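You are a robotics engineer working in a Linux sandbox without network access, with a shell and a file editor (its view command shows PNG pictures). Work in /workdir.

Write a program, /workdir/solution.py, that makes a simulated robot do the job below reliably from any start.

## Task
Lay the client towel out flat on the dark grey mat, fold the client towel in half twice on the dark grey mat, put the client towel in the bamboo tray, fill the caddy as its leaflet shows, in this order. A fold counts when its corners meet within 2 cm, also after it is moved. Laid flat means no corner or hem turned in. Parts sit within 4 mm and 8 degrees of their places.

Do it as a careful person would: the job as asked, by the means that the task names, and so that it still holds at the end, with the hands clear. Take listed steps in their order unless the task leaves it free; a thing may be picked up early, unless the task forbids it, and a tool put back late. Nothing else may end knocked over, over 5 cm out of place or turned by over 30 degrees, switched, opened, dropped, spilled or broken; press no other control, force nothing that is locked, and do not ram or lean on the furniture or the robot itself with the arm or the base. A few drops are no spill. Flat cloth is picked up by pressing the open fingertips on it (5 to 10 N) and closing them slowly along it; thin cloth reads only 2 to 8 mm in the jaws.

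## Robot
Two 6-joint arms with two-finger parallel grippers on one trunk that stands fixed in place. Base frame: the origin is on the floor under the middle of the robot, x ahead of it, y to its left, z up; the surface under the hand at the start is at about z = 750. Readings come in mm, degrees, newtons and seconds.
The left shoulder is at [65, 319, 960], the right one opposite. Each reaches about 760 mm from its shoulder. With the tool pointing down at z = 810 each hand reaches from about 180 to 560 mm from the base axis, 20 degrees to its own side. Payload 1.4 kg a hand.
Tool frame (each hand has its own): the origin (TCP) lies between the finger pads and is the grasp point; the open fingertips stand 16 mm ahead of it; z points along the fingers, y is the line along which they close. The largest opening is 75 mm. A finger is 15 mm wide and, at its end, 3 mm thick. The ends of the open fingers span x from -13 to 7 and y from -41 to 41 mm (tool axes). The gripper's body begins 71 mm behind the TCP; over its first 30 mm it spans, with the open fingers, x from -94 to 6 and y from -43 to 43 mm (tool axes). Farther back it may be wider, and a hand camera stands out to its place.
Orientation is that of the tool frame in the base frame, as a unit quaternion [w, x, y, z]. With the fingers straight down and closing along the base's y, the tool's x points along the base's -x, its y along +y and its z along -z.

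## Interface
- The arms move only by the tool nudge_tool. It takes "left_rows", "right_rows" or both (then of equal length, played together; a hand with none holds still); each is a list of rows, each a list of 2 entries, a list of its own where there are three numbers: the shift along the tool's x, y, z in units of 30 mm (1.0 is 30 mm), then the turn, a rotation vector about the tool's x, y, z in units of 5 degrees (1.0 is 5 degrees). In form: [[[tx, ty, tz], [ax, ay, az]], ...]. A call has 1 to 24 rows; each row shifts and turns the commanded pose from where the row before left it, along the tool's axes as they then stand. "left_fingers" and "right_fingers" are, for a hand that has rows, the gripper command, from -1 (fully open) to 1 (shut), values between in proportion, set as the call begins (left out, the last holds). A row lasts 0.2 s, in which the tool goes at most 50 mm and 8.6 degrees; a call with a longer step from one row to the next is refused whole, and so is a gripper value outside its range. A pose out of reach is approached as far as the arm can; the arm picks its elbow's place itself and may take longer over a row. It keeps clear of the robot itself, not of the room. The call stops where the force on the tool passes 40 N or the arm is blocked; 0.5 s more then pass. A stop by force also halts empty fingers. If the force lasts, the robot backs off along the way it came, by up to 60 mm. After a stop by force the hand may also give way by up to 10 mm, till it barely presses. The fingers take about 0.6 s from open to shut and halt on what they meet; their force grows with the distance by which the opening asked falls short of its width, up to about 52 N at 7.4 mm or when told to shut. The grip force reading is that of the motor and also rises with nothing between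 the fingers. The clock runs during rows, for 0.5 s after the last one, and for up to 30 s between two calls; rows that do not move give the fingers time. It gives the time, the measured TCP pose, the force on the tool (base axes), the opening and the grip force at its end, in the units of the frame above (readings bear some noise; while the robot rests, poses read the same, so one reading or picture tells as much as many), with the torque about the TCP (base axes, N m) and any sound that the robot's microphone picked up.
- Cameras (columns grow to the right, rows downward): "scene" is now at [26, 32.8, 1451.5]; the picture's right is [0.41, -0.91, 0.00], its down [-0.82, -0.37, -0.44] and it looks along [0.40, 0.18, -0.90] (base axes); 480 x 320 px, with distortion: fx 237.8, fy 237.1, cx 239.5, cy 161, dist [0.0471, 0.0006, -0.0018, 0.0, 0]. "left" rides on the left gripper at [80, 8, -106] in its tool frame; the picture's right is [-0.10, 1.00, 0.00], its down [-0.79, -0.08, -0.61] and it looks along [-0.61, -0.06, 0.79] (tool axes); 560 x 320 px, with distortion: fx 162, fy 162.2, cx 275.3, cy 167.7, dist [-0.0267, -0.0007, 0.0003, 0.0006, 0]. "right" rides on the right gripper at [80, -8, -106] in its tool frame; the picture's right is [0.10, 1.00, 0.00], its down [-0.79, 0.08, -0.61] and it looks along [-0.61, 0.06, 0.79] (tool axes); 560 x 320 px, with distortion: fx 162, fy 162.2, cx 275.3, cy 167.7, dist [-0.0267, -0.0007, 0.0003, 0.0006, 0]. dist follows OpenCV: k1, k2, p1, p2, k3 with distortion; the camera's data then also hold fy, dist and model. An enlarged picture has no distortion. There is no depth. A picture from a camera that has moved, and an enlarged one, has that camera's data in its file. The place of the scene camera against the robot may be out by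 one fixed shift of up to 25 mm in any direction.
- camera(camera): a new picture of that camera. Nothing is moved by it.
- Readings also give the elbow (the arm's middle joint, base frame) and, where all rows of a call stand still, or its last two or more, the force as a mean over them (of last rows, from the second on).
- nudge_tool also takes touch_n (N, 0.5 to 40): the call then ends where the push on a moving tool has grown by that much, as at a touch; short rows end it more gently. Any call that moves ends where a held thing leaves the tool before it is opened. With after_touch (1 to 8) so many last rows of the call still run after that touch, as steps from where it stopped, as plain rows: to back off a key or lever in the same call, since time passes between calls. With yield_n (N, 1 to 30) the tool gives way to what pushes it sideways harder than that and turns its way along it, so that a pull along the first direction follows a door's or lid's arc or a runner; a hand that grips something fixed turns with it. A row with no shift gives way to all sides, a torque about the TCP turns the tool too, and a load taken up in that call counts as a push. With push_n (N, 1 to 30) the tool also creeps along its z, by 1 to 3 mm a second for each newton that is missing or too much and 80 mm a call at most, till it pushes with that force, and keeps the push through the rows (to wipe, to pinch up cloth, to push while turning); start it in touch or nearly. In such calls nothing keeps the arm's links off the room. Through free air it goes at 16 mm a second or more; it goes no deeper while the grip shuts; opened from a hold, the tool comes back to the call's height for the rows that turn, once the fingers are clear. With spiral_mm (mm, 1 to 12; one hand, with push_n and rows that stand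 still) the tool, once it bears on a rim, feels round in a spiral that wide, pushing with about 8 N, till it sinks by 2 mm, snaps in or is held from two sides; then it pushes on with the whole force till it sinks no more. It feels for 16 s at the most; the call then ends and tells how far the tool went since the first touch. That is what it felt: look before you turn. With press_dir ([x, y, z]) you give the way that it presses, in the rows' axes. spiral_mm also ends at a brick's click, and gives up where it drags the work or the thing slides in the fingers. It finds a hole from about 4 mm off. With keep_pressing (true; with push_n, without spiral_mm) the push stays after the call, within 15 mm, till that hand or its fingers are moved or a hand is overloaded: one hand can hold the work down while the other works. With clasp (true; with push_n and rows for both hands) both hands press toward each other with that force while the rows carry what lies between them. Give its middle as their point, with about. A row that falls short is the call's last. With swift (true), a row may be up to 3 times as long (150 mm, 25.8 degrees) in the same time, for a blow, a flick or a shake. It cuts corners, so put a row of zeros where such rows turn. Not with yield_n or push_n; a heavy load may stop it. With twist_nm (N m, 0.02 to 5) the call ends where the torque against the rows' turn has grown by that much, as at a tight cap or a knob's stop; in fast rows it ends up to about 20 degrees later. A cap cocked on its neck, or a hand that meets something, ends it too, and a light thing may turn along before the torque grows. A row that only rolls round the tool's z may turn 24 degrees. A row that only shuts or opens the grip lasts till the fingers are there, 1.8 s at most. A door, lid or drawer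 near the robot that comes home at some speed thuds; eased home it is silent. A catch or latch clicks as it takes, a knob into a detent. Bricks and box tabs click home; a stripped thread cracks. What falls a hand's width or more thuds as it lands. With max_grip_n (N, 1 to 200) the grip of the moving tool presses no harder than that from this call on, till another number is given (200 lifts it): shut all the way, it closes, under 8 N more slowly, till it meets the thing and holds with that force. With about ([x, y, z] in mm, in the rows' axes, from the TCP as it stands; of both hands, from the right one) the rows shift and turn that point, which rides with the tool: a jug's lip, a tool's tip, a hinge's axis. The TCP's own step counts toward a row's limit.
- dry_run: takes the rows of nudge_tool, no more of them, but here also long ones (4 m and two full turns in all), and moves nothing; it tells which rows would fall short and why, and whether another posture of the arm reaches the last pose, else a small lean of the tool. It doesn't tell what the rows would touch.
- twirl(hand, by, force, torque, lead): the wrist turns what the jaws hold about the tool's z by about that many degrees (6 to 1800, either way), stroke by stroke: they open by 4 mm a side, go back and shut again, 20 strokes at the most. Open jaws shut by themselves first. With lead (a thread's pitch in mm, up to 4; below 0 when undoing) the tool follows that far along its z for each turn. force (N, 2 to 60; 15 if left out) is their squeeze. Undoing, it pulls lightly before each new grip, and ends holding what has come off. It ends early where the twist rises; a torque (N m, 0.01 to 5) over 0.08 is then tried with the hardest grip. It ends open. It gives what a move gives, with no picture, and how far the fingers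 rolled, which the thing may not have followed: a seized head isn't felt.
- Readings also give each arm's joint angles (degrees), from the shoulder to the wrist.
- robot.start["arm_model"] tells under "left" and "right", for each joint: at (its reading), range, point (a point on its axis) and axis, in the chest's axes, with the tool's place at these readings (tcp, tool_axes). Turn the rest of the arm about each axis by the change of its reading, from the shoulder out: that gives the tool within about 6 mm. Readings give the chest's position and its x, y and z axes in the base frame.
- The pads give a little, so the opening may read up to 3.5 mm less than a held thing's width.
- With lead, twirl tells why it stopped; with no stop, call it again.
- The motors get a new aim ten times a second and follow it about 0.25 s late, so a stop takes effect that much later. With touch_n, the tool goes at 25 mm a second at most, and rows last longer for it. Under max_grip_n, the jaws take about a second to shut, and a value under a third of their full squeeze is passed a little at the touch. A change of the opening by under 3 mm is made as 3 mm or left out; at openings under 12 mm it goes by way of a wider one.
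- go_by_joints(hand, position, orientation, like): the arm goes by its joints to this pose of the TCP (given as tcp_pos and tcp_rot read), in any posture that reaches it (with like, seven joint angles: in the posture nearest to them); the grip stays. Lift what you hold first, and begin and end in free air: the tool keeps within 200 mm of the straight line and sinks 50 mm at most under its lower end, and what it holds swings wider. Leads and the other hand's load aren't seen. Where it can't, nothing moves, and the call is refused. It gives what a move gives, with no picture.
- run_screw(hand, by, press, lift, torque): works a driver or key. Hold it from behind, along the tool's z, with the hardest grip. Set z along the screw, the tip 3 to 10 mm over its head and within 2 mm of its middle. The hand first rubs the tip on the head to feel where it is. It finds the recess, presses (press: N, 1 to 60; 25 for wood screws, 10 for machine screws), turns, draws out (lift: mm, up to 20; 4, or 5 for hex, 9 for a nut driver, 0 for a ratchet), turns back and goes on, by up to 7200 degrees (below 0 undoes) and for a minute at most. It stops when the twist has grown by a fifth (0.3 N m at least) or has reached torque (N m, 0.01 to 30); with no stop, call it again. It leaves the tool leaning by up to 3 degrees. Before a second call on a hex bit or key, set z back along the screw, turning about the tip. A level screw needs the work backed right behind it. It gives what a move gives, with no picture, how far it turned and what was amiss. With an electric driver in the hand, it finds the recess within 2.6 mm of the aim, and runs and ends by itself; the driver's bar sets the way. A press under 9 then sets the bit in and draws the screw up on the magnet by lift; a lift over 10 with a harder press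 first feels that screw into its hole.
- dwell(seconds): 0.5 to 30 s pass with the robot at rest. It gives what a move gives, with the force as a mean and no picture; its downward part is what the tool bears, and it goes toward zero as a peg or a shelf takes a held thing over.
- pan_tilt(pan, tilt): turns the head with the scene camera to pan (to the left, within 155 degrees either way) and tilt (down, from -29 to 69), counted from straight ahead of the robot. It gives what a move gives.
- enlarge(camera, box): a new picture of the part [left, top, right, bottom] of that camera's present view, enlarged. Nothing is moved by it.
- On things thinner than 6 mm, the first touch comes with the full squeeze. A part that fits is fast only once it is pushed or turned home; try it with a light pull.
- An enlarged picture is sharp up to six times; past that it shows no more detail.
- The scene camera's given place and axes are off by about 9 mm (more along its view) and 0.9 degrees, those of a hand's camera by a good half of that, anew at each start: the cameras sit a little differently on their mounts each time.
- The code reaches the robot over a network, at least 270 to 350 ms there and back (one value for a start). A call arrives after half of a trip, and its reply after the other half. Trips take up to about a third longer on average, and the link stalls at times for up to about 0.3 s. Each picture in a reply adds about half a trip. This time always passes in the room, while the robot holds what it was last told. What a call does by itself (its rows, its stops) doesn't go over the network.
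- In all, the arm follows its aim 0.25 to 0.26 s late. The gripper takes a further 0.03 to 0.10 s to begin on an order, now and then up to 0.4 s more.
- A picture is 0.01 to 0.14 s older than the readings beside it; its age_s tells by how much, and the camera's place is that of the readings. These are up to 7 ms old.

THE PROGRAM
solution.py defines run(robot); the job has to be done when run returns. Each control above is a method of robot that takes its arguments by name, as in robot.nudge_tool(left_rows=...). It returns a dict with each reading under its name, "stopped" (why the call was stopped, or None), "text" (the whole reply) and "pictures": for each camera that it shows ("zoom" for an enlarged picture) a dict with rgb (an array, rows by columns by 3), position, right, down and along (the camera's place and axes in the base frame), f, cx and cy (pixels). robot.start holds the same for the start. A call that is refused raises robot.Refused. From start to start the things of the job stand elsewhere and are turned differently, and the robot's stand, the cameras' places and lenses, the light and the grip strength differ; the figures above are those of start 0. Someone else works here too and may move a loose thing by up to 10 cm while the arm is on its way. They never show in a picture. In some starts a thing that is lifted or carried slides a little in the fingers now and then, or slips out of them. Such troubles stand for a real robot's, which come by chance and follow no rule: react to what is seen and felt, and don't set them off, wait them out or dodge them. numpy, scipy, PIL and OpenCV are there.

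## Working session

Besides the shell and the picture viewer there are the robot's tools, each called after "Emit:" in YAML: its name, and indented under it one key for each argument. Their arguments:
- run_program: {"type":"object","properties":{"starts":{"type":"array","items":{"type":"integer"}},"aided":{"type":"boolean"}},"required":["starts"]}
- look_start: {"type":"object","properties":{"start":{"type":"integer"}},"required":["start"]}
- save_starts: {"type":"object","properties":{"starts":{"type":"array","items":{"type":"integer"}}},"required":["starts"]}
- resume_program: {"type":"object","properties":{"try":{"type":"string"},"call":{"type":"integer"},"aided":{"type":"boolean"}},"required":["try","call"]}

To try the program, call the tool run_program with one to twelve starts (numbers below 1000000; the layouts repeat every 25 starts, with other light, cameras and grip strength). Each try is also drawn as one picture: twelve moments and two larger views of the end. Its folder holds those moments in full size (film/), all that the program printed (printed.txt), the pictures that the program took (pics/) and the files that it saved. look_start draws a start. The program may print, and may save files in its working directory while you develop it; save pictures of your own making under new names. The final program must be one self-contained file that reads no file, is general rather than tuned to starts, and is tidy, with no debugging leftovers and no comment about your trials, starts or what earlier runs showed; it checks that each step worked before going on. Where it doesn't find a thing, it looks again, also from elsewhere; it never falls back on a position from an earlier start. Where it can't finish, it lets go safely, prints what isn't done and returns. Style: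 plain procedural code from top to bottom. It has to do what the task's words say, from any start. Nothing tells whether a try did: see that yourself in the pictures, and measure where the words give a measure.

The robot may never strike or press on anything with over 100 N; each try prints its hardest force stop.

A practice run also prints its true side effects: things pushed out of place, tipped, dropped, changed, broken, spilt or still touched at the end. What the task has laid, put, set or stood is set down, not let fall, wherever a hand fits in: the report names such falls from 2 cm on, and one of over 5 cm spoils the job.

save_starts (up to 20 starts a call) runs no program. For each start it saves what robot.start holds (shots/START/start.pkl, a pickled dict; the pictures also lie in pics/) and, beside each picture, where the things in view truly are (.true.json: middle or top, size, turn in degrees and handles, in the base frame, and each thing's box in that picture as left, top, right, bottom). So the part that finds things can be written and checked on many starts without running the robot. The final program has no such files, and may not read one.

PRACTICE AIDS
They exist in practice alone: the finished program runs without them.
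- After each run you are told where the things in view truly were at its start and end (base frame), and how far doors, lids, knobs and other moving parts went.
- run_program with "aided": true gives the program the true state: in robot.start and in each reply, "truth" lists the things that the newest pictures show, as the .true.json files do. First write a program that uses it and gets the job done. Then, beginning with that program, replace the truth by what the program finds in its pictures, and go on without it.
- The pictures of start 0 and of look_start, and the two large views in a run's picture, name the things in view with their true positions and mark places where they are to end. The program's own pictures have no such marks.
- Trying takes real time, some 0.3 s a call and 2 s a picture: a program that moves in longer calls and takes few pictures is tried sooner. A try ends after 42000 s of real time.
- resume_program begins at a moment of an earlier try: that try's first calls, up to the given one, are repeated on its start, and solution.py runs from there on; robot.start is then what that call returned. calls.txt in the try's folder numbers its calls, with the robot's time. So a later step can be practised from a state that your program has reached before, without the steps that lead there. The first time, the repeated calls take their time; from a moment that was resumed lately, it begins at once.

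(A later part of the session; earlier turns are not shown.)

```bash
cd /workdir && cat src/p5_towel.py
```

```text
# ---------------------------------------------------------------- the towel

TOWEL_SIZE = np.array([285.0, 390.0])
INSET = 20.0  # how far inside a corner the cloth is pinched


def towel_outline(view, z):
    """The towel's outline at a height, anticlockwise, with a point every mm."""
    origin = np.array([120, -400])
    ground = at_height(np.stack(np.meshgrid(np.arange(600), np.arange(1050), indexing="ij"), -1) + origin, z)
    mask = has_colour(sample(view["image"], project(view, ground)), "towel").astype(np.uint8)
    mask = biggest_patch(cv2.morphologyEx(mask, cv2.MORPH_OPEN, np.ones((3, 3), np.uint8)))
    if mask.sum() < 5000:
        raise Failed("the towel is not in sight")
    rough = max(cv2.findContours(mask.astype(np.uint8), cv2.RETR_EXTERNAL, cv2.CHAIN_APPROX_NONE)[0], key=len)
    rough = gaussian_filter1d(rough[:, 0, ::-1] + origin + 0.0, 1.5, axis=0, mode="wrap")
    rough = rough if cv2.contourArea(rough.astype(np.float32), True) > 0 else rough[::-1]
    way = np.r_[0, np.cumsum(length(np.diff(rough, axis=0)))]
    return np.stack([np.interp(np.arange(way[-1]), way, values) for values in rough.T], 1)


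def find_tips(outline):
    """The outline's pointed places, each with its angle and the heading from there into the cloth."""
    before, after = (heading((np.roll(outline, shift_by, 0) - outline).T) for shift_by in (35, -35))
    angles = (before - after) % 360
    return [{"at": outline[k], "angle": angles[k], "inward": after[k] + angles[k] / 2}
            for k in np.flatnonzero((angles < 135) & (angles == minimum_filter1d(angles, 61, mode="wrap")))]


def see_towel(tag="", z=TABLE_Z + 4):
    view = look("scene")
    view = zoom(view, at_height(towel_outline(view, z)[::10, None] + 30 * SQUARE, z))
    outline = towel_outline(view, z)
    towel = {"view": view, "outline": outline, "tips": find_tips(outline),
             "share": cv2.contourArea(outline.astype(np.float32)) / TOWEL_SIZE.prod()}
    tw(tag); note("SEEN", towel["share"], [(t["at"].round().astype(int).tolist(), int(t["angle"])) for t in towel["tips"]]); save(tag, view, true_corners() if DEV["truth"] else None)  # dev
    return towel


def hem_share(view, a, b):
    """Along how much of the way from a to b a hem shows, on the table or on top of other cloth."""
    across = direction(heading(b - a) + 90)
    strip = np.linspace(a, b, int(length(b - a) / 2))[:, None] + np.arange(-32, 33)[:, None] * across
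    colours = np.nan_to_num(sample(view["image"], project(view, at_height(strip, TABLE_Z + 6))))
    shade = np.log(colours[..., 1] + 0.05) + has_colour(colours, "towel")
    edge = np.minimum(abs(np.gradient(gaussian_filter1d(shade, 1.5, axis=0), axis=1)) / 0.025, 1)
    total = np.where(abs(np.arange(-32, 33)) < 10, 0.0, -99)
    for row in edge:
        total = row + np.maximum(total, maximum_filter1d(total, 3) - 0.2)
    return total[23:42].max() / len(edge)


def free_hems(towel):
    """Pairs of tips (right, left) with a long hem between them, the fullest and cleanest first."""
    found = []
    for a, b in combinations(sorted(towel["tips"], key=lambda tip: length(tip["at"] - [60, -300])), 2):
        share = length(a["at"] - b["at"]) / TOWEL_SIZE[1]
        if 0.84 < share < 1.05:
            oddness = sum(min(max(abs(tip["angle"] - 97) - 7, 0), abs(tip["angle"] - 55)) for tip in (a, b))
            found.append((hem_share(towel["view"], a["at"], b["at"]) - 3 * max(1 - share, 0) - oddness / 200, a, b))
    return sorted(found, key=lambda hem: -hem[0])


def corners_of(outline):
    """The four corners of a towel that lies about square to the robot: near right, far right, far left, near left."""
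    angle = (cv2.minAreaRect(outline.astype(np.float32))[2] + 45) % 90 - 45
    return outline[np.argmax(outline @ direction(angle + np.array([-135, -45, 45, 135])), 0)]


def lies_flat(towel):
    """Whether the towel lies across the mat in its full size, with four square corners and straight hems."""
    corners = corners_of(towel["outline"])
    sides = length(np.roll(corners, -1, 0) - corners)
    square = [any(length(tip["at"] - corner) < 10 and 72 < tip["angle"] < 108 for tip in towel["tips"]) for corner in corners]
    dent = max(abs(cv2.pointPolygonTest(corners.astype(np.float32), point, True)) for point in towel["outline"][::3])
    note("FLAT?", corners.ravel(), sides, square, dent, beyond_edge("mat", MAT_SIZE, corners).max())  # dev
    return all(square) and all(sides > np.tile(TOWEL_SIZE, 2) - 18) and dent < 15 and beyond_edge("mat", MAT_SIZE, corners).max() < 8


def cloth_pose(hand, xy, yaw, freedom=90):
    """A free pose in reach with the open fingertips on the table at xy, as upright and as near to a wished yaw as can be.

    Gives how far it is from the wish, and the pose."""
    tip, points, solids, out = at_height(xy, TABLE_Z), gripper_points(70), obstacles(), outward(hand, xy)
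    error = expected_error(hand, eased(hand, leaning_pose(tip, out, ahead=16)))[0]
    options = [(abs(extra) + 1.5 * abs(pitch) + 0.1 * abs(yaw + extra - out), yaw + extra, pitch)
               for extra in range(-freedom, freedom + 1, 10) for pitch in range(-20, 46, 5) if abs(yaw + extra - out) < 140]
    for cost, angle, pitch in sorted(options):
        T = leaning_pose(tip, angle, pitch * direction(angle), 16)
        if all(solve_arm(hand, offset(shifted(T, z * UP), -error))[1] > 6 for z in (-10, 60)) and clearance(apply(T, points), solids) > 6:
            return cost, T
    return np.inf, None


def plan_pinch(hand, start, yaw, end, rotation):
    """The poses in which a hand pinches the cloth at start, square to yaw, and lets it go at end after turning by about rotation."""
    plans = []
    for wish in outward(hand, start) + wrap(yaw + np.array([0, 180]) - outward(hand, start)):
        cost, first = cloth_pose(hand, start, wish)
        if first is not None:
            more, last = (0, None) if end is None else cloth_pose(hand, end, yaw_and_lean(hand, first)[0] + rotation, 180)
            plans.append((cost + 0.7 * more, first, last))
    cost, first, last = min(plans, key=lambda plan: plan[0], default=(np.inf, None, None))
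    if cost == np.inf:
        raise Failed("the %s hand has no room at the towel" % hand)
    return first, last


def pinch(hand, T, width=70, thickness=5):
    """Press the open fingertips on the cloth and close them along it."""
    travel(hand, shifted(T, 90 * UP), width=75)
    locate_hand(look(hand))
    move({hand: shifted(T, (17 + thickness) * UP)}, width=width, soft=True)
    settle([hand], 2)
    move({hand: shifted(T, -12 * UP)}, step=4, touch_n=6)
    a = difference(T, hand_pose(hand))[:3]  # dev
    down = (-T[2, :3]).tolist()
    shift([hand], 0, hold=3, push_n=DEV.get("push", 7), press_dir=down, keep_pressing=True)
    b = difference(T, hand_pose(hand))[:3]  # dev
    shift([hand], 0, hold=7, width=0, push_n=DEV.get("push", 7), press_dir=down, max_grip_n=200)
    note("pinch", hand, T[:3, 3], yaw_and_lean(hand, T), a, b, "shut", difference(T, hand_pose(hand))[:3], "w", opening(hand))  # dev
    check_hold([hand])


def holds_cloth(hand):
    return 0.8 < opening(hand) < 25


def check_hold(hands):
    for hand in hands:
        if not holds_cloth(hand):
            raise Failed("the %s hand has no hold on the towel" % hand)


def inside(tip):
    return tip["at"] + INSET * direction(tip["inward"])


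def take_hem(tips, ends, side):
    """Pinch the corners at both ends of a hem. Gives the poses in which to let them go at the ends.

    The cloth is then to lie beyond the hem (side 1) or before it (side -1)."""
    plans = {}
    for hand, other in (("right", "left"), ("left", "right")):
        along = heading(tips[other]["at"] - tips[hand]["at"])
        slant = wrap(tips[hand]["inward"] - along)
        rotation = wrap(heading(ends[other] - ends[hand]) - along) - DEV.get("k", 2) * slant * (slant * side * SIDE[hand] < 0)
        plans[hand] = plan_pinch(hand, inside(tips[hand]), tips[hand]["inward"], ends[hand], rotation)
        note("plan", hand, rotation, yaw_and_lean(hand, plans[hand][0]), yaw_and_lean(hand, plans[hand][1]))  # dev
    for hand in plans:
        pinch(hand, plans[hand][0])
    return {hand: plans[hand][1] for hand in plans}


def fingertips(hand):
    return apply(hand_pose(hand), [0, 0, 16])


def aloft(hand, xy, height, yaw, lean=(0, 0)):
    """A pose in reach with the fingertips at a height over the table."""
    return eased(hand, leaning_pose(at_height(xy, TABLE_Z + height), outward(hand, xy) + wrap(yaw - outward(hand, xy)), lean, 16))


def let_go(hands, width):
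    shift(hands, 0, hold=2, width=width)
    shift(hands, 50 * UP, step=15)


def smooth_down(lasts):
    """Set the pinched cloth down and let it go by stroking the fingertips apart on it."""
    move({hand: shifted(T, DEV.get("zrel", 1) * UP) for hand, T in lasts.items()}, step=5, hold=1)
    note("down", *[difference(T, hand_pose(hand))[:3] for hand, T in lasts.items()])  # dev
    let_go(list(lasts), 70)


def lay_out(lasts, depth, run_in):
    """Lift the towel till it hangs by depth from the hands, and draw it down on to the table.

    The hands come to their last poses from the far end of the vector run_in."""
    hands = list(lasts)
    first, last = ({hand: yaw_and_lean(hand, poses[hand]) for hand in hands} for poses in (S["goal"], lasts))
    starts, ends = (np.array([apply(poses[hand], [0, 0, 16])[:2] for hand in hands]) for poses in (S["goal"], lasts))
    was, along = starts[-1] - starts[0], ends[-1] - ends[0]
    before = np.r_[starts.mean(0), length(was), heading(along) + wrap(heading(was) - heading(along))]
    after = np.r_[ends.mean(0) + run_in, length(along), heading(along)]
    paths = {hand: [raised(hand, S["goal"][hand], TABLE_Z + 80)] for hand in hands}
    for share, height in ((0, 0.75 * depth), (0, depth + 30), (1 / 3, depth + 40), (2 / 3, depth + 40), (1, depth + 25)):
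        x, y, span, angle = before + share * (after - before)
        for hand, sign in zip(hands, (-1, 1)):
            yaw, *lean = first[hand] + share * (last[hand] - first[hand])
            paths[hand].append(aloft(hand, [x, y] + sign * span / 2 * direction(angle), height, yaw, np.multiply(lean, span < 250)))
    move(paths, step=22, hold=5)
    v = look("scene"); tw("sheet"); save("sheet", zoom(v, [at_height(e + run_in + 70 * q, z) for e in ends for q in SQUARE for z in (750, 800 + depth)])); note("F", S["reply"]["left_ft_force"], S["reply"]["right_ft_force"], opening("left"), opening("right"), *[difference(S["goal"][h], hand_pose(h))[:3] for h in hands])  # dev
    check_hold(hands)
    way = (length(run_in) - 10, depth + 5), (depth - 30, depth - 25), (60, 50), (20, 20), (0, 12)
    move({hand: [aloft(hand, end + ahead * unit(run_in), height, last[hand][0], last[hand][1:] * (ahead < 100 or span < 250))
                 for ahead, height in way] for hand, end in zip(hands, ends)}, step=18, soft=True)
    settle(hands, 3, 2)


def work_edge():
    """The right end of the room that it takes to spread the towel."""
    return min(-50, S["mat"][1] - 290)


def spread_by_diagonal(towel):
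    """Hang the towel from one corner, take the lowest corner too and lay it down as a triangle, where a whole hem lies free."""
    middle, y, way = towel["outline"].mean(0), work_edge(), direction(60)
    tips = [tip for tip in towel["tips"] if length(tip["at"] - [60, 300]) < 640]
    if not tips:
        raise Failed("no corner of the towel shows")
    tip = max(tips, key=lambda tip: length(tip["at"] - middle) + tip["at"] @ [.5, .15] - tip["angle"])
    first, left = plan_pinch("left", inside(tip), tip["inward"], (S["stand"] + 270, y + 455), wrap(-85 - tip["inward"]))
    pinch("left", first)
    yaw, foot = yaw_and_lean("left", first)[0], np.array([305, y + 30])
    over = np.clip(middle + [60, 0], [330, 0], [480, S["mat"][1]])
    move({"left": [raised("left", S["goal"]["left"], TABLE_Z + 80), aloft("left", over, 300, yaw), aloft("left", over, 510, yaw / 2)]}, step=25)
    check_hold(["left"])
    move({"left": aloft("left", foot, 510, yaw / 2)}, step=15, hold=5)
    move({"left": [aloft("left", foot + far * way, height, yaw / 2) for far, height in ((0, 460), (220, 300), (390, 220))]}, step=20, hold=2)
    check_hold(["left"])
    tip = min(see_towel("tail")["tips"], key=lambda tip: tip["at"] @ way)
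    first, right = plan_pinch("right", inside(tip), tip["inward"], (S["stand"] + 300, y + 10), wrap(95 - tip["inward"]))
    pinch("right", first)
    lay_out({"right": right, "left": left}, 230)


def spread_by_hem(right, left):
    """Take the towel by the two ends of a long hem and lay it out across the mat."""
    x, y = S["mat"][:2] - np.divide(MAT_SIZE, 2)
    y = np.clip(box_around("caddy", 0)[:, 1].min() - TOWEL_SIZE[1] - 15, y + 5, y + 20)
    end = np.array([x + 60, y]) + 0.7 * INSET
    span = min(length(inside(left) - inside(right)) + 15, TOWEL_SIZE[1] - 1.5 * INSET)
    lay_out(take_hem({"right": right, "left": left}, {"right": end, "left": end + [0, span]}, 1), TOWEL_SIZE[0])


def put_towel_down():
    """After a mishap: lay down what the hands still hold of the towel."""
    hands = [hand for hand in SIDE if holds_cloth(hand) and fingertips(hand)[2] > TABLE_Z + 40]
    for hand in SIDE:
        if hand not in hands and S["goal"][hand] is not PARKED[hand]:
            let_go([hand], 50)
            park([hand])
    ends = {"right": (300, work_edge() + 130), "left": (300, work_edge() + 130 + 90 * len(hands) ** 2)}
    if hands:
        move({hand: [aloft(hand, np.add(ends[hand], [ahead, 0]), height, 0) for ahead, height in ((200, 330), (0, 15))] for hand in hands}, step=20)
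        let_go(hands, 50)


def spread_towel():
    """Lay the towel out flat on the mat. Gives its corners."""
    hem_tries = 0
    for _ in range(12):
        park()
        towel = see_towel("state")
        checkpoint("u%d" % (_ + DEV.get("u0", 0))); assert _ < DEV.get("spreads", 99) or lies_flat(towel)  # dev
        if lies_flat(towel):
            return corners_of(towel["outline"])
        hems = free_hems(towel) if towel["share"] > (0.7 if hem_tries else 0.35) and hem_tries < 4 else []
        note("hems", [(round(s, 2), a["at"].round(), b["at"].round()) for s, a, b in hems[:3]])  # dev
        hem_tries = hem_tries + 1 if hems and hems[0][0] > 0.3 else 0
        try:
            if hem_tries:
                spread_by_hem(*hems[0][1:])
            else:
                spread_by_diagonal(towel)
        except Failed as trouble:
            print("Trying again, because", trouble)
            note("TROUBLE", trouble)  # dev
            put_towel_down()
    raise Failed("the towel does not lie flat")


def slide_tray(place):
    """Take the tray by one of its long rims, and slide and turn it to a place. It turns most where it is farthest right."""
    def grip(at, z, inward=0):
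        return leaning_pose(apply(flat_pose(at, z), [0, 3 + inward - TRAY_SIZE[1] / 2, 0]), at[2], ahead=16)

    S["regions"].pop("tray", None)
    for _ in range(5):
        travel("right", grip(S["tray"], TABLE_Z + 160, 70), width=75)
        find_again(look("right"), "tray")
        if length((S["tray"] - place) * [1, 1, 2]) < 15:
            return
        move({"right": [grip(S["tray"], TABLE_Z + z) for z in (60, 30)]}, width=32, soft=True)
        settle(["right"], 2)
        move({"right": grip(S["tray"], TABLE_Z - 12)}, step=4, touch_n=6)
        z = fingertips("right")[2] + 3
        move({"right": grip(S["tray"], z)}, width=0, hold=4, max_grip_n=200)
        note("tray", S["tray"], place, z, opening("right"))  # dev
        if 1 < opening("right") < 15:
            way = place - S["tray"]
            move({"right": [grip(S["tray"] + way * [k, k, k + np.sign(way[1]) * k * (1 - k)], z) for k in np.linspace(0.1, 1, 10)]}, step=14, hold=1)
            S["tray"] = np.array(place)
        let_go(["right"], 30)
    raise Failed("the tray could not be slid")


def make_room():
    """Slide the tray off the mat for the time that the towel is spread, and turn it to take the folded towel lengthwise."""
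    S["tray_home"] = S["tray"]
    slide_tray(np.array([S["mat"][0], work_edge() - 50 - TRAY_SIZE[0] / 2, 90]))


def frame_around(outline):
    """The middle, the size (across, along) and the yaw of the towel, where it lies about square to the robot."""
    yaw = (cv2.minAreaRect(outline.astype(np.float32))[2] + 45) % 90 - 45
    axes = direction(yaw + np.array([0, 90]))
    local = outline @ axes
    return axes @ (local.min(0) + local.max(0)) / 2, np.ptp(local, axis=0), yaw


def slide_stack(towel, xy):
    """Slide the folded towel to a place under the left fingertips, and set it square."""
    middle, _, yaw = frame_around(towel["outline"])
    travel("left", aloft("left", middle, 50, yaw), width=75)
    settle(["left"], 2)
    move({"left": aloft("left", middle, 14, yaw)}, step=6, hold=1)
    move({"left": aloft("left", xy, 14, 0)}, step=12, hold=1)
    shift(["left"], 50 * UP, step=15)


def load_tray(towel):
    """Pinch the folded towel next to its last fold, draw it over the tray's rim and set it down there."""
    middle, size, yaw = frame_around(towel["outline"])
    pinch("right", plan_pinch("right", middle + (58 - size[1] / 2) * direction(yaw + 90), yaw, None, 0)[0], 75, 30)
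    hv("c1", "right"); gaps("pinched")  # dev
    start, end = fingertips("right")[:2], S["tray"][:2] - [0, size[1] / 2 - 75]
    move({"right": [aloft("right", xy, height, 0) for xy, height in ((start - [0, 50], 58), (end + [0, 25], 58), (end, 22))]}, step=12, soft=True)
    hv("c2", "right"); gaps("carried"); note("w", opening("right"))  # dev
    let_go(["right"], 75)
```

```bash
cd /workdir && cat dev/f1.py dev/hooks.py dev/r.py dev/x6.py dev/build.sh src/p9_main.py
```

```text
def gaps(tag):
    act('camera', camera='scene'); C = true_corners()[:, :2]
    note('GAPS', tag, [(i, j, (C[j] - C[i]).round().tolist()) for i, j in combinations(range(4), 2) if length(C[i] - C[j]) < 90])
def ordered():
    C = true_corners()[:, :2]
    return C[np.argmax(C @ direction(np.array([-135, -45, 45, 135])), 0)]
def wipe(lasts, way):
    hands = list(lasts)
    shift(hands, 0, hold=2, width=22)
    move({h: [shifted(T, at_height(-way * a, z)) for a, z in ((45, 22), (55, 70))] for h, T in lasts.items()}, step=10)
def hv(tag, *hands):
    for h in hands: save(tag + h, look(h))
def fold1(width=60, x_end=300):
    nr, fr, fl, nl = ordered()
    a, b = fr + 145 * unit(nr - fr), fl + 145 * unit(nl - fl); along = unit(b - a)
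    P = dict(right=a + 22 * along, left=b - 22 * along); span = length(P['left'] - P['right'])
    E = dict(right=np.array([x_end, P['right'][1]]), left=np.array([x_end, P['right'][1] + span]))
    for h in P: pinch(h, plan_pinch(h, P[h], heading(along), None, 0)[0], width)
    lasts = {h: cloth_pose(h, E[h], yaw_and_lean(h, S['goal'][h])[0] + 90 - heading(along))[1] for h in P}
    lay_out(lasts, 130, np.array([215., 0])); tw('laid')
    let_go(list(lasts), 50); park(); t = see_towel('fold1'); gaps('fold1'); return t
def sv(tag, xy, r=130):
    v = look('scene'); save(tag, zoom(v, at_height(np.asarray(xy)[:2] + r * SQUARE, 760)), true_corners()); tw(tag)
def book(t, width=75, tail=6, lean=50, side=55, lean0=0):
    nr, fr, fl, nl = corners_of(t['outline']); way = unit(fr + nr - fl - nl); yaw = heading(way) + 90
    O = t['outline']; O = O[abs((O - fl) @ direction(yaw) + side) < 8]; a, b = O[np.argmin(O @ way)], O[np.argmax(O @ way)]; a, b = (p - direction(yaw) * ((p - fl) @ direction(yaw) + side) for p in (a, b)); L = length(b - a); note('ends', a, b)
    pinch('left', leaning_pose(at_height(a + (tail + width / 2) * way, TABLE_Z), yaw, lean0 * way, 16), width); hv('p2', 'left'); tw('pinched')
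    path = [aloft('left', a + s * way, h, yaw, -l * way) for s, h, l in ((75, 40, 0), (120, 90, 0), (L / 2, 110, 15), (L - 140, 90, 35), (L - 100, 55, lean), (L - tail - width, 30, lean))]
    move(dict(left=path[:3]), step=14); sv('mid', (a + b) / 2, 150); hv('m2', 'left'); note('w', opening('left'))
    move(dict(left=path[3:]), step=14, soft=True); settle(['left'], 2); hv('l2', 'left'); tw('laid')
    shift(['left'], 0, hold=2, width=35)
    move(dict(left=shifted(path[-1], at_height(70 * way, 40))), step=8); hv('r2', 'left'); tw('out')
    park(); t = see_towel('fold2'); gaps('fold2'); return t
def fold2(t, width=70):
    nr, fr, fl, nl = corners_of(t['outline']); m = (nr + fr + fl + nl) / 4
    pinch('left', plan_pinch('left', m, heading(fl + nl - nr - fr) - 90, None, 0)[0], width)
    lasts = dict(left=cloth_pose('left', m - [0, 130], 0)[1])
    lay_out(lasts, 195, np.array([0, 260.])); hv('l2', 'left'); tw('laid')
    wipe(lasts, np.array([0., 1])); park(); t = see_towel('fold2'); gaps('fold2'); return t
def roll(t, prof, width=75):
    nr, fr, fl, nl = corners_of(t['outline']); m = (nr + fr + fl + nl) / 4; way = unit(fr + nr - fl - nl); yaw = heading(way) + 90
    m = m + way * (((fr + fl) / 2 - m) @ way)
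    pinch('left', plan_pinch('left', m, yaw, None, 0)[0], width); tw('pinched')
    path = [aloft('left', m + s * way, h, yaw) for s, h in prof]
    move(dict(left=path[:2]), step=14); hv('m2', 'left'); tw('mid'); note('w', opening('left'))
    move(dict(left=path[2:]), step=14, soft=True); hv('l2', 'left'); tw('laid')
    let_go(['left'], 65); park(); t = see_towel('fold2'); gaps('fold2'); return t
def hang2(t, width=75, dx=0, n=4):
    nr, fr, fl, nl = corners_of(t['outline']); m = (nr + fr + fl + nl) / 4; way = unit(fr + nr - fl - nl); yaw = heading(way) + 90
    m = m + way * ((true_corners()[:, :2].mean(0) - m) @ way) + dx * direction(yaw)
    pinch('left', plan_pinch('left', m, yaw, None, 0)[0], width); tw('pinched')
    for k in range(n):
        path = [aloft('left', m + s * way, h, yaw) for s, h in ((0 if k == 0 else 110, 100), (0, 215), (-110, 200), (-100, 180), (20, 145), (110, 60), (150, 30), (180, 22))]
        move(dict(left=path[:3]), step=14, hold=4); hv('m2', 'left'); tw('mid'); note('w', opening('left'))
        if k == 0: sv('hang', m - 110 * way, 180)
        move(dict(left=path[3:]), step=(14, 14, 30, 8)[k], soft=True); hv('l2', 'left'); gaps('laid')
    let_go(['left'], 65); park(); t = see_towel('fold2'); gaps('fold2'); return t
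def ends_of(t, side):
    nr, fr, fl, nl = corners_of(t['outline']); way = unit(fl + nl - fr - nr); yaw = heading(way) - 90
    O = t['outline']; O = O[abs((O - fl) @ direction(yaw) + side) < 8]; a, b = O[np.argmin(O @ way)], O[np.argmax(O @ way)]
    a, b = (p - direction(yaw) * ((p - fl) @ direction(yaw) + side) for p in (a, b)); note('ends', a, b)
    return a, b, way, yaw
def lowtip(xy, z, yaw, way, lean, width):
    T = leaning_pose(at_height(xy, z), yaw, lean * way, 16)
    return shifted(T, T[:3, 1] * np.sign(T[:2, 1] @ way) * (width / 2 + 3))
def spatula(t, lean=55, width=36, deep=30, side=60, lean1=10):
    a, b, way, yaw = ends_of(t, side); L = length(b - a); h = 'left'
    T = lowtip(a - 14 * way, TABLE_Z, yaw, way, lean, width)
    travel(h, shifted(T, 70 * UP), width=width); locate_hand(look(h))
    move({h: shifted(T, 18 * UP)}, soft=True); settle([h], 2)
    move({h: shifted(T, -12 * UP)}, step=4, touch_n=6); note('touch', difference(T, hand_pose(h))); down = (-T[2, :3]).tolist()
    shift([h], 0, hold=3, push_n=4, press_dir=down, keep_pressing=True); hv('s0', h)
    shift([h], at_height((14 + deep) * way, 0), step=5, push_n=4, press_dir=down); note('slid', difference(T, hand_pose(h))); hv('s1', h); tw('slid')
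    z = TABLE_Z + hand_pose(h)[2, 3] - T[2, 3]
    move({h: lowtip(a + deep * way, z + 2, yaw, way, lean, width)}, width=0, hold=4, max_grip_n=200); hv('p2', h); note('w', opening(h)); tw('shut')
    path = [aloft(h, a + s * way, z, yaw, l * way) for s, z, l in ((55, 50, lean), (110, 105, 35), (L / 2, 135, 10), (L - 110, 105, -lean1), (L - 70, 60, -lean1), (L - 38, 24, -lean1))]
    move({h: path[:3]}, step=14); hv('m2', h); note('w', opening(h)); tw('mid')
    move({h: path[3:]}, step=14, soft=True); settle([h], 2); hv('l2', h); tw('laid')
    shift([h], 0, hold=2, width=40)
    move({h: shifted(path[-1], at_height(40 * way, 20))}, step=8); hv('r2', h); tw('out')
    park(); t = see_towel('fold2'); gaps('fold2'); return t
def hz(tag, h, least=190):
    v = look(h); save(tag, zoom(v, fingertips(h), least=least))
def edge_grip(h, a, way, lean, width, deep, lift, more, tag=''):
    yaw = heading(way) - 90
    T = lowtip(a - 12 * way, TABLE_Z, yaw, way, lean, width)
    move({h: shifted(T, 16 * UP)}, soft=True, width=width); settle([h], 2)
    move({h: shifted(T, -12 * UP)}, step=4, touch_n=6); down = (-T[2, :3]).tolist()
    shift([h], 0, hold=3, push_n=4, press_dir=down, keep_pressing=True)
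    shift([h], at_height((12 + deep) * way, 0), step=5, push_n=4, press_dir=down); d = difference(T, hand_pose(h)); hz(tag + 'a', h)
    z = TABLE_Z + hand_pose(h)[2, 3] - T[2, 3]
    T = lowtip(a + (deep + more) * way, z + 2 + lift, yaw, way, lean, width)
    if lift: move({h: T}, step=5)
    move({h: T}, width=0, hold=4, max_grip_n=200); note('GRIP', tag, lean, width, deep, lift, more, 'slid', d, 'w', opening(h))
def grips(t, trials, side=45):
    a, b, way, yaw = ends_of(t, side); h = 'right'
    travel(h, shifted(lowtip(a - 14 * way, TABLE_Z, yaw, way, 45, 40), 70 * UP), width=75); locate_hand(look(h))
    for k, (lean, width, deep, lift, more) in enumerate(trials):
        act('camera', camera='scene'); C = true_corners(); p = np.array([a[0], C[:, 1].min() - 3]); tw('before')
        edge_grip(h, p, way, lean, width, deep, lift, more, str(k))
        move({h: aloft(h, p + 45 * way, 80, yaw, 25 * way)}, step=14); hz('%db' % k, h); note('  lifted w', opening(h), (true_corners()[[0, 3]] - fingertips(h)).ravel())
        move({h: [aloft(h, a + s * way, z, yaw, 40 * way) for s, z in ((20, 40), (5 - 2 * k, 14))]}, step=14)
        shift([h], 0, hold=2, width=24); shift([h], at_height(-45 * way, 30), step=12)
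def page(t, width=70, tail=5, side=55, lean=0, z=30):
    a, b, way, yaw = ends_of(t, side); h = 'left'
    pinch(h, leaning_pose(at_height(a + (tail + width / 2) * way, TABLE_Z), yaw, (0, 0), 16), width); hv('p2', h); tw('pinched')
    move({h: [aloft(h, a + s * way, zz, yaw) for s, zz in ((45, 40), (85, 100), (170, 125))]}, step=14); hv('m2', h); note('w', opening(h)); tw('mid')
    b = b + way * (np.sort(true_corners()[:, :2] @ way)[-2:].mean() + 3 - b @ way); g = width + tail
    path = [aloft(h, b - s * way, zz, yaw, -l * way) for s, zz, l in ((g + 60, 95, lean / 2), (g + 20, 58, lean), (g + 5, z, lean))]
    move({h: path}, step=14, soft=True); settle([h], 2); hv('l2', h); tw('laid')
    move({h: shifted(path[-1], at_height(32 * way, 0))}, step=11, width=75, hold=2); hv('o2', h); tw('opened')
    move({h: shifted(path[-1], at_height(85 * way, 4))}, step=8); hv('r2', h); tw('swept')
    park(); t = see_towel('fold2'); gaps('fold2'); return t
def rub(at, by, f=2):
    h = 'left'; T = leaning_pose(at_height(at, TABLE_Z), 0, (0, 0), 16)
    travel(h, shifted(T, 45 * UP), width=0); settle([h], 2)
    move({h: shifted(T, f * UP)}, step=4, soft=True); note('rub z', difference(T, hand_pose(h)))
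    shift([h], at_height(by, 0), step=3, hold=1); note('rub z', difference(T, hand_pose(h))); hv('rub', h); shift([h], 30 * UP, step=10); gaps('rubbed'); tw('rubbed')

# ================================================================ dev hooks
import pickle, time, os, traceback
np.set_printoptions(precision=1, suppress=True, linewidth=200, legacy='1.25')
DEV = dict(calls=0, truth={}, t0=time.time())
def note(*a):
    a = [round(float(x), 2) if isinstance(x, (float, np.floating)) else x for x in a]
    with open('log.txt', 'a') as f: print('%d|%.0fs' % (DEV['calls'], S['reply']['time']), *a, file=f)
    if a and isinstance(a[0], str) and a[0] == 'TROUBLE':
        DEV['troubles'] = DEV.get('troubles', 0) + 1
        if DEV['troubles'] > DEV.get('limit', 5): raise RuntimeError('too many troubles')
def record(control, arguments, reply):
    DEV['calls'] += 1
    for t in reply.get('truth') or []: DEV['truth'][t['name']] = t
    extra = [l for l in reply['text'].split('\n') if l and not l.startswith(('time', 'left', 'right', 'chest', 'head', 'stopped', 'stops so', 'scene', 'zoom', 'picture'))]
    if control not in ('camera', 'enlarge') and extra: note('TEXT', control, str(extra)[:300])
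    if reply.get('stopped') and 'as much as was asked' not in reply['stopped']: note('STOP', reply['stopped'][:200])
def keep(view):
    os.makedirs('v', exist_ok=True)
    view['id'] = DEV['calls']
    pickle.dump(dict(view={k: v for k, v in view.items() if k not in ('image', 'bare')}, truth=DEV['truth'], S=small_state()), open('v/%d.pkl' % DEV['calls'], 'wb'))
def small_state():
    s = {k: v for k, v in S.items() if k not in ('robot', 'error_fit')}
    s['reply'] = {k: v for k, v in S['reply'].items() if k != 'pictures'}
    return s
def checkpoint(name):
    act('dwell', seconds=0.5)
    pickle.dump((small_state(), S['error_fit'], DEV), open('cp_%s.pkl' % name, 'wb')); note('CHECKPOINT', name, 'wall', int(time.time() - DEV['t0']))
def restore(robot, name):
    import glob
    best = None
    for f in glob.glob('/workdir/runs/*/cp_%s.pkl' % name):
        s, fit, d = pickle.load(open(f, 'rb'))
        e = sum(np.abs(np.subtract(s['reply'][k], robot.start[k])).sum() for k in ('left_tcp_pos', 'right_tcp_pos', 'time'))
        if best is None or e < best[0]: best = e, s, fit, d, f
    S.update(best[1], robot=robot, error_fit=best[2], reply=robot.start); DEV.update(best[3], t0=time.time()); note('restored', best[4], best[0])
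    if 'stand' not in S: S["stand"] = np.mean([expected_error(hand, tool_pose([280, 200 * side, 800], 0))[0][0] for hand, side in SIDE.items()])
def true_frame():
    return flat_pose(S['mat'], 0) @ np.linalg.inv(flat_pose(DEV['truth']['dark grey mat']['top'][:2] + [0], 0))
def true_corners():
    return apply(true_frame(), DEV['truth']['client towel']['own_corners'])
def tw(tag):
    if 'client towel' in DEV['truth']:
        C = true_corners()
        note('TOWEL', tag, C.round().astype(int).tolist(), 'open', DEV['truth']['client towel']['lies_open'], 'top', DEV['truth']['client towel']['top_z'], 'sides', length((C - np.roll(C, -1, 0))[:, :2]).round())
def save(tag, view, pts=None):
    m = np.ascontiguousarray(view['rgb'][..., ::-1])
    if pts is not None:
        for k, u in enumerate(project(view, at_height(np.reshape(pts, (-1, np.shape(pts)[-1])), 753) if np.shape(pts)[-1] == 2 else np.reshape(pts, (-1, 3)))):
            cv2.circle(m, (int(u[0]), int(u[1])), 2, (0, 0, 255))
    cv2.imwrite('s_%03d_%s.png' % (DEV['calls'], tag), m)
TN = {'base coat': 'base coat bottle', 'cherry polish': 'cherry polish bottle', 'top coat': 'top coat bottle', 'nail prep': 'nail prep bottle', 'brush': 'nail dusting brush', 'hand cream': 'hand cream tube', 'oil': 'small oil bottle'}
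def tp(tag, name, T, score=0):
    m = apply(T, UP * height_of(name) / 2); t = DEV['truth'].get(TN[name])
    note(tag, name, score, m, 'tilt %.1f yaw %.0f' % (np.degrees(np.arccos(min(1, T[2, 2]))), heading(T[:3, 2])), *(['| err', m - apply(true_frame(), t['centre']), t['tilt']] if t else []))
def save_part(tag, view, name, T):
    save(tag, view, apply(T, silhouette(name, apply(np.linalg.inv(T), view["pose"][:3, 3]))[0][::8]))
def result(name):
    t = DEV['truth']
    if t:
        act('camera', camera='left'); c = t['manicure caddy']
        note('RESULT', name, np.array(t[TN[name]]['centre']) - apply(flat_pose(c['centre'][:2] + [S['caddy'][2]], 0), at_height(HOLES[PARTS[name][3]], 0)) - UP * height_of(name) / 2, t[TN[name]]['tilt'], c['centre'])
def true_miss():
    t = DEV['truth']; name = DEV.get('part')
    if not t or not name or S.get('held') is None: return ''
    return '| true %s %s' % (np.array(t[TN[name]]['centre']) - apply(flat_pose(t['manicure caddy']['centre'][:2] + [S['caddy'][2]], HOLE_Z), at_height(HOLES[PARTS[name][3]], 0)) - (hand_pose('left') @ S['held'])[:3, 2] * height_of(name) / 2, t[TN[name]]['tilt'])
def restore_view(robot, run, i):
    d = pickle.load(open('/workdir/runs/%s/v/%d.pkl' % (run, i), 'rb'))
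    S.update(dict(placed=set(), held=None, parts={}, heap=None)); S.update(d['S'], robot=robot, error_fit={}); DEV.update(calls=i, truth=d['truth'])
    for h in SIDE:
        if S['sightings'][h]:
            last = S['sightings'][h]; K = np.block([[wa @ error_covariance(a, b) @ wb.T for b, wb, _ in last] for a, wa, _ in last])
            S['error_fit'][h] = np.linalg.inv(K + np.eye(len(K))), np.concatenate([v for _, _, v in last])

def run(robot):
    restore(robot, 'f2')
    try:
        home = S['tray_home']; make_room(); park(); slide_stack(see_towel('in', 765), (381, 95)); park(); gaps('slid')
        load_tray(see_towel('slid', 765)); travel('right', tool_pose(at_height(S['tray'], 950), 0)); hv('in', 'right'); gaps('in'); tw('in'); note(S['tray'])
        slide_tray(home); park(); see_towel('home', 770); gaps('home')
    except Exception:
        note(traceback.format_exc()[-600:])

def run(robot):
    begin(robot); DEV.update(limit=3, spreads=4)
    try:
        get_bearings(); clear_mat(); make_room(); spread_towel(); note('DONE')
    except Exception:
        note(traceback.format_exc()[-600:])
#!/bin/bash
# usage: dev/build.sh experiment.py
cd /workdir; cat src/p*.py dev/hooks.py "$@" > solution.py; python3 -m py_compile solution.py

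# ---------------------------------------------------------------- the job

def begin(robot):
    S.clear()
    S.update(robot=robot, reply=robot.start, white={}, scene_fix=np.eye(4), error_fit={}, parts={}, placed=set(), held=None, heap=None)
    for key in ("sightings", "given_mount", "mount", "aim", "goal", "trim", "adrift"):
        S[key] = {}
    for hand in SIDE:
        S["aim"][hand] = S["goal"][hand] = read_pose(hand)
        S["mount"][hand] = S["given_mount"][hand] = np.linalg.inv(read_pose(hand)) @ given_pose(robot.start["pictures"][hand])
        S["sightings"][hand], S["trim"][hand], S["adrift"][hand] = [], np.zeros(6), True


def get_bearings():
    survey_table()
    y = S["mat"][1]
    calibrate_hand("left", [(300, y + 50, 920, 0, 0), (380, y + 300, 930, 35, 0), (480, y, 900, 0, 15),
                            (380, y + 80, 900, -70, 0), (380, y - 80, 900, 60, 0)])
    park()
    calibrate_hand("right", [(330, -400, 930, 0, 0), (300, -20, 920, 20, 0), (280, 110, 900, 20, 10), (330, 130, 900, 90, 25)])
    S["stand"] = np.mean([expected_error(hand, tool_pose([280, 200 * side, 800], 0))[0][0] for hand, side in SIDE.items()])
    park()
```

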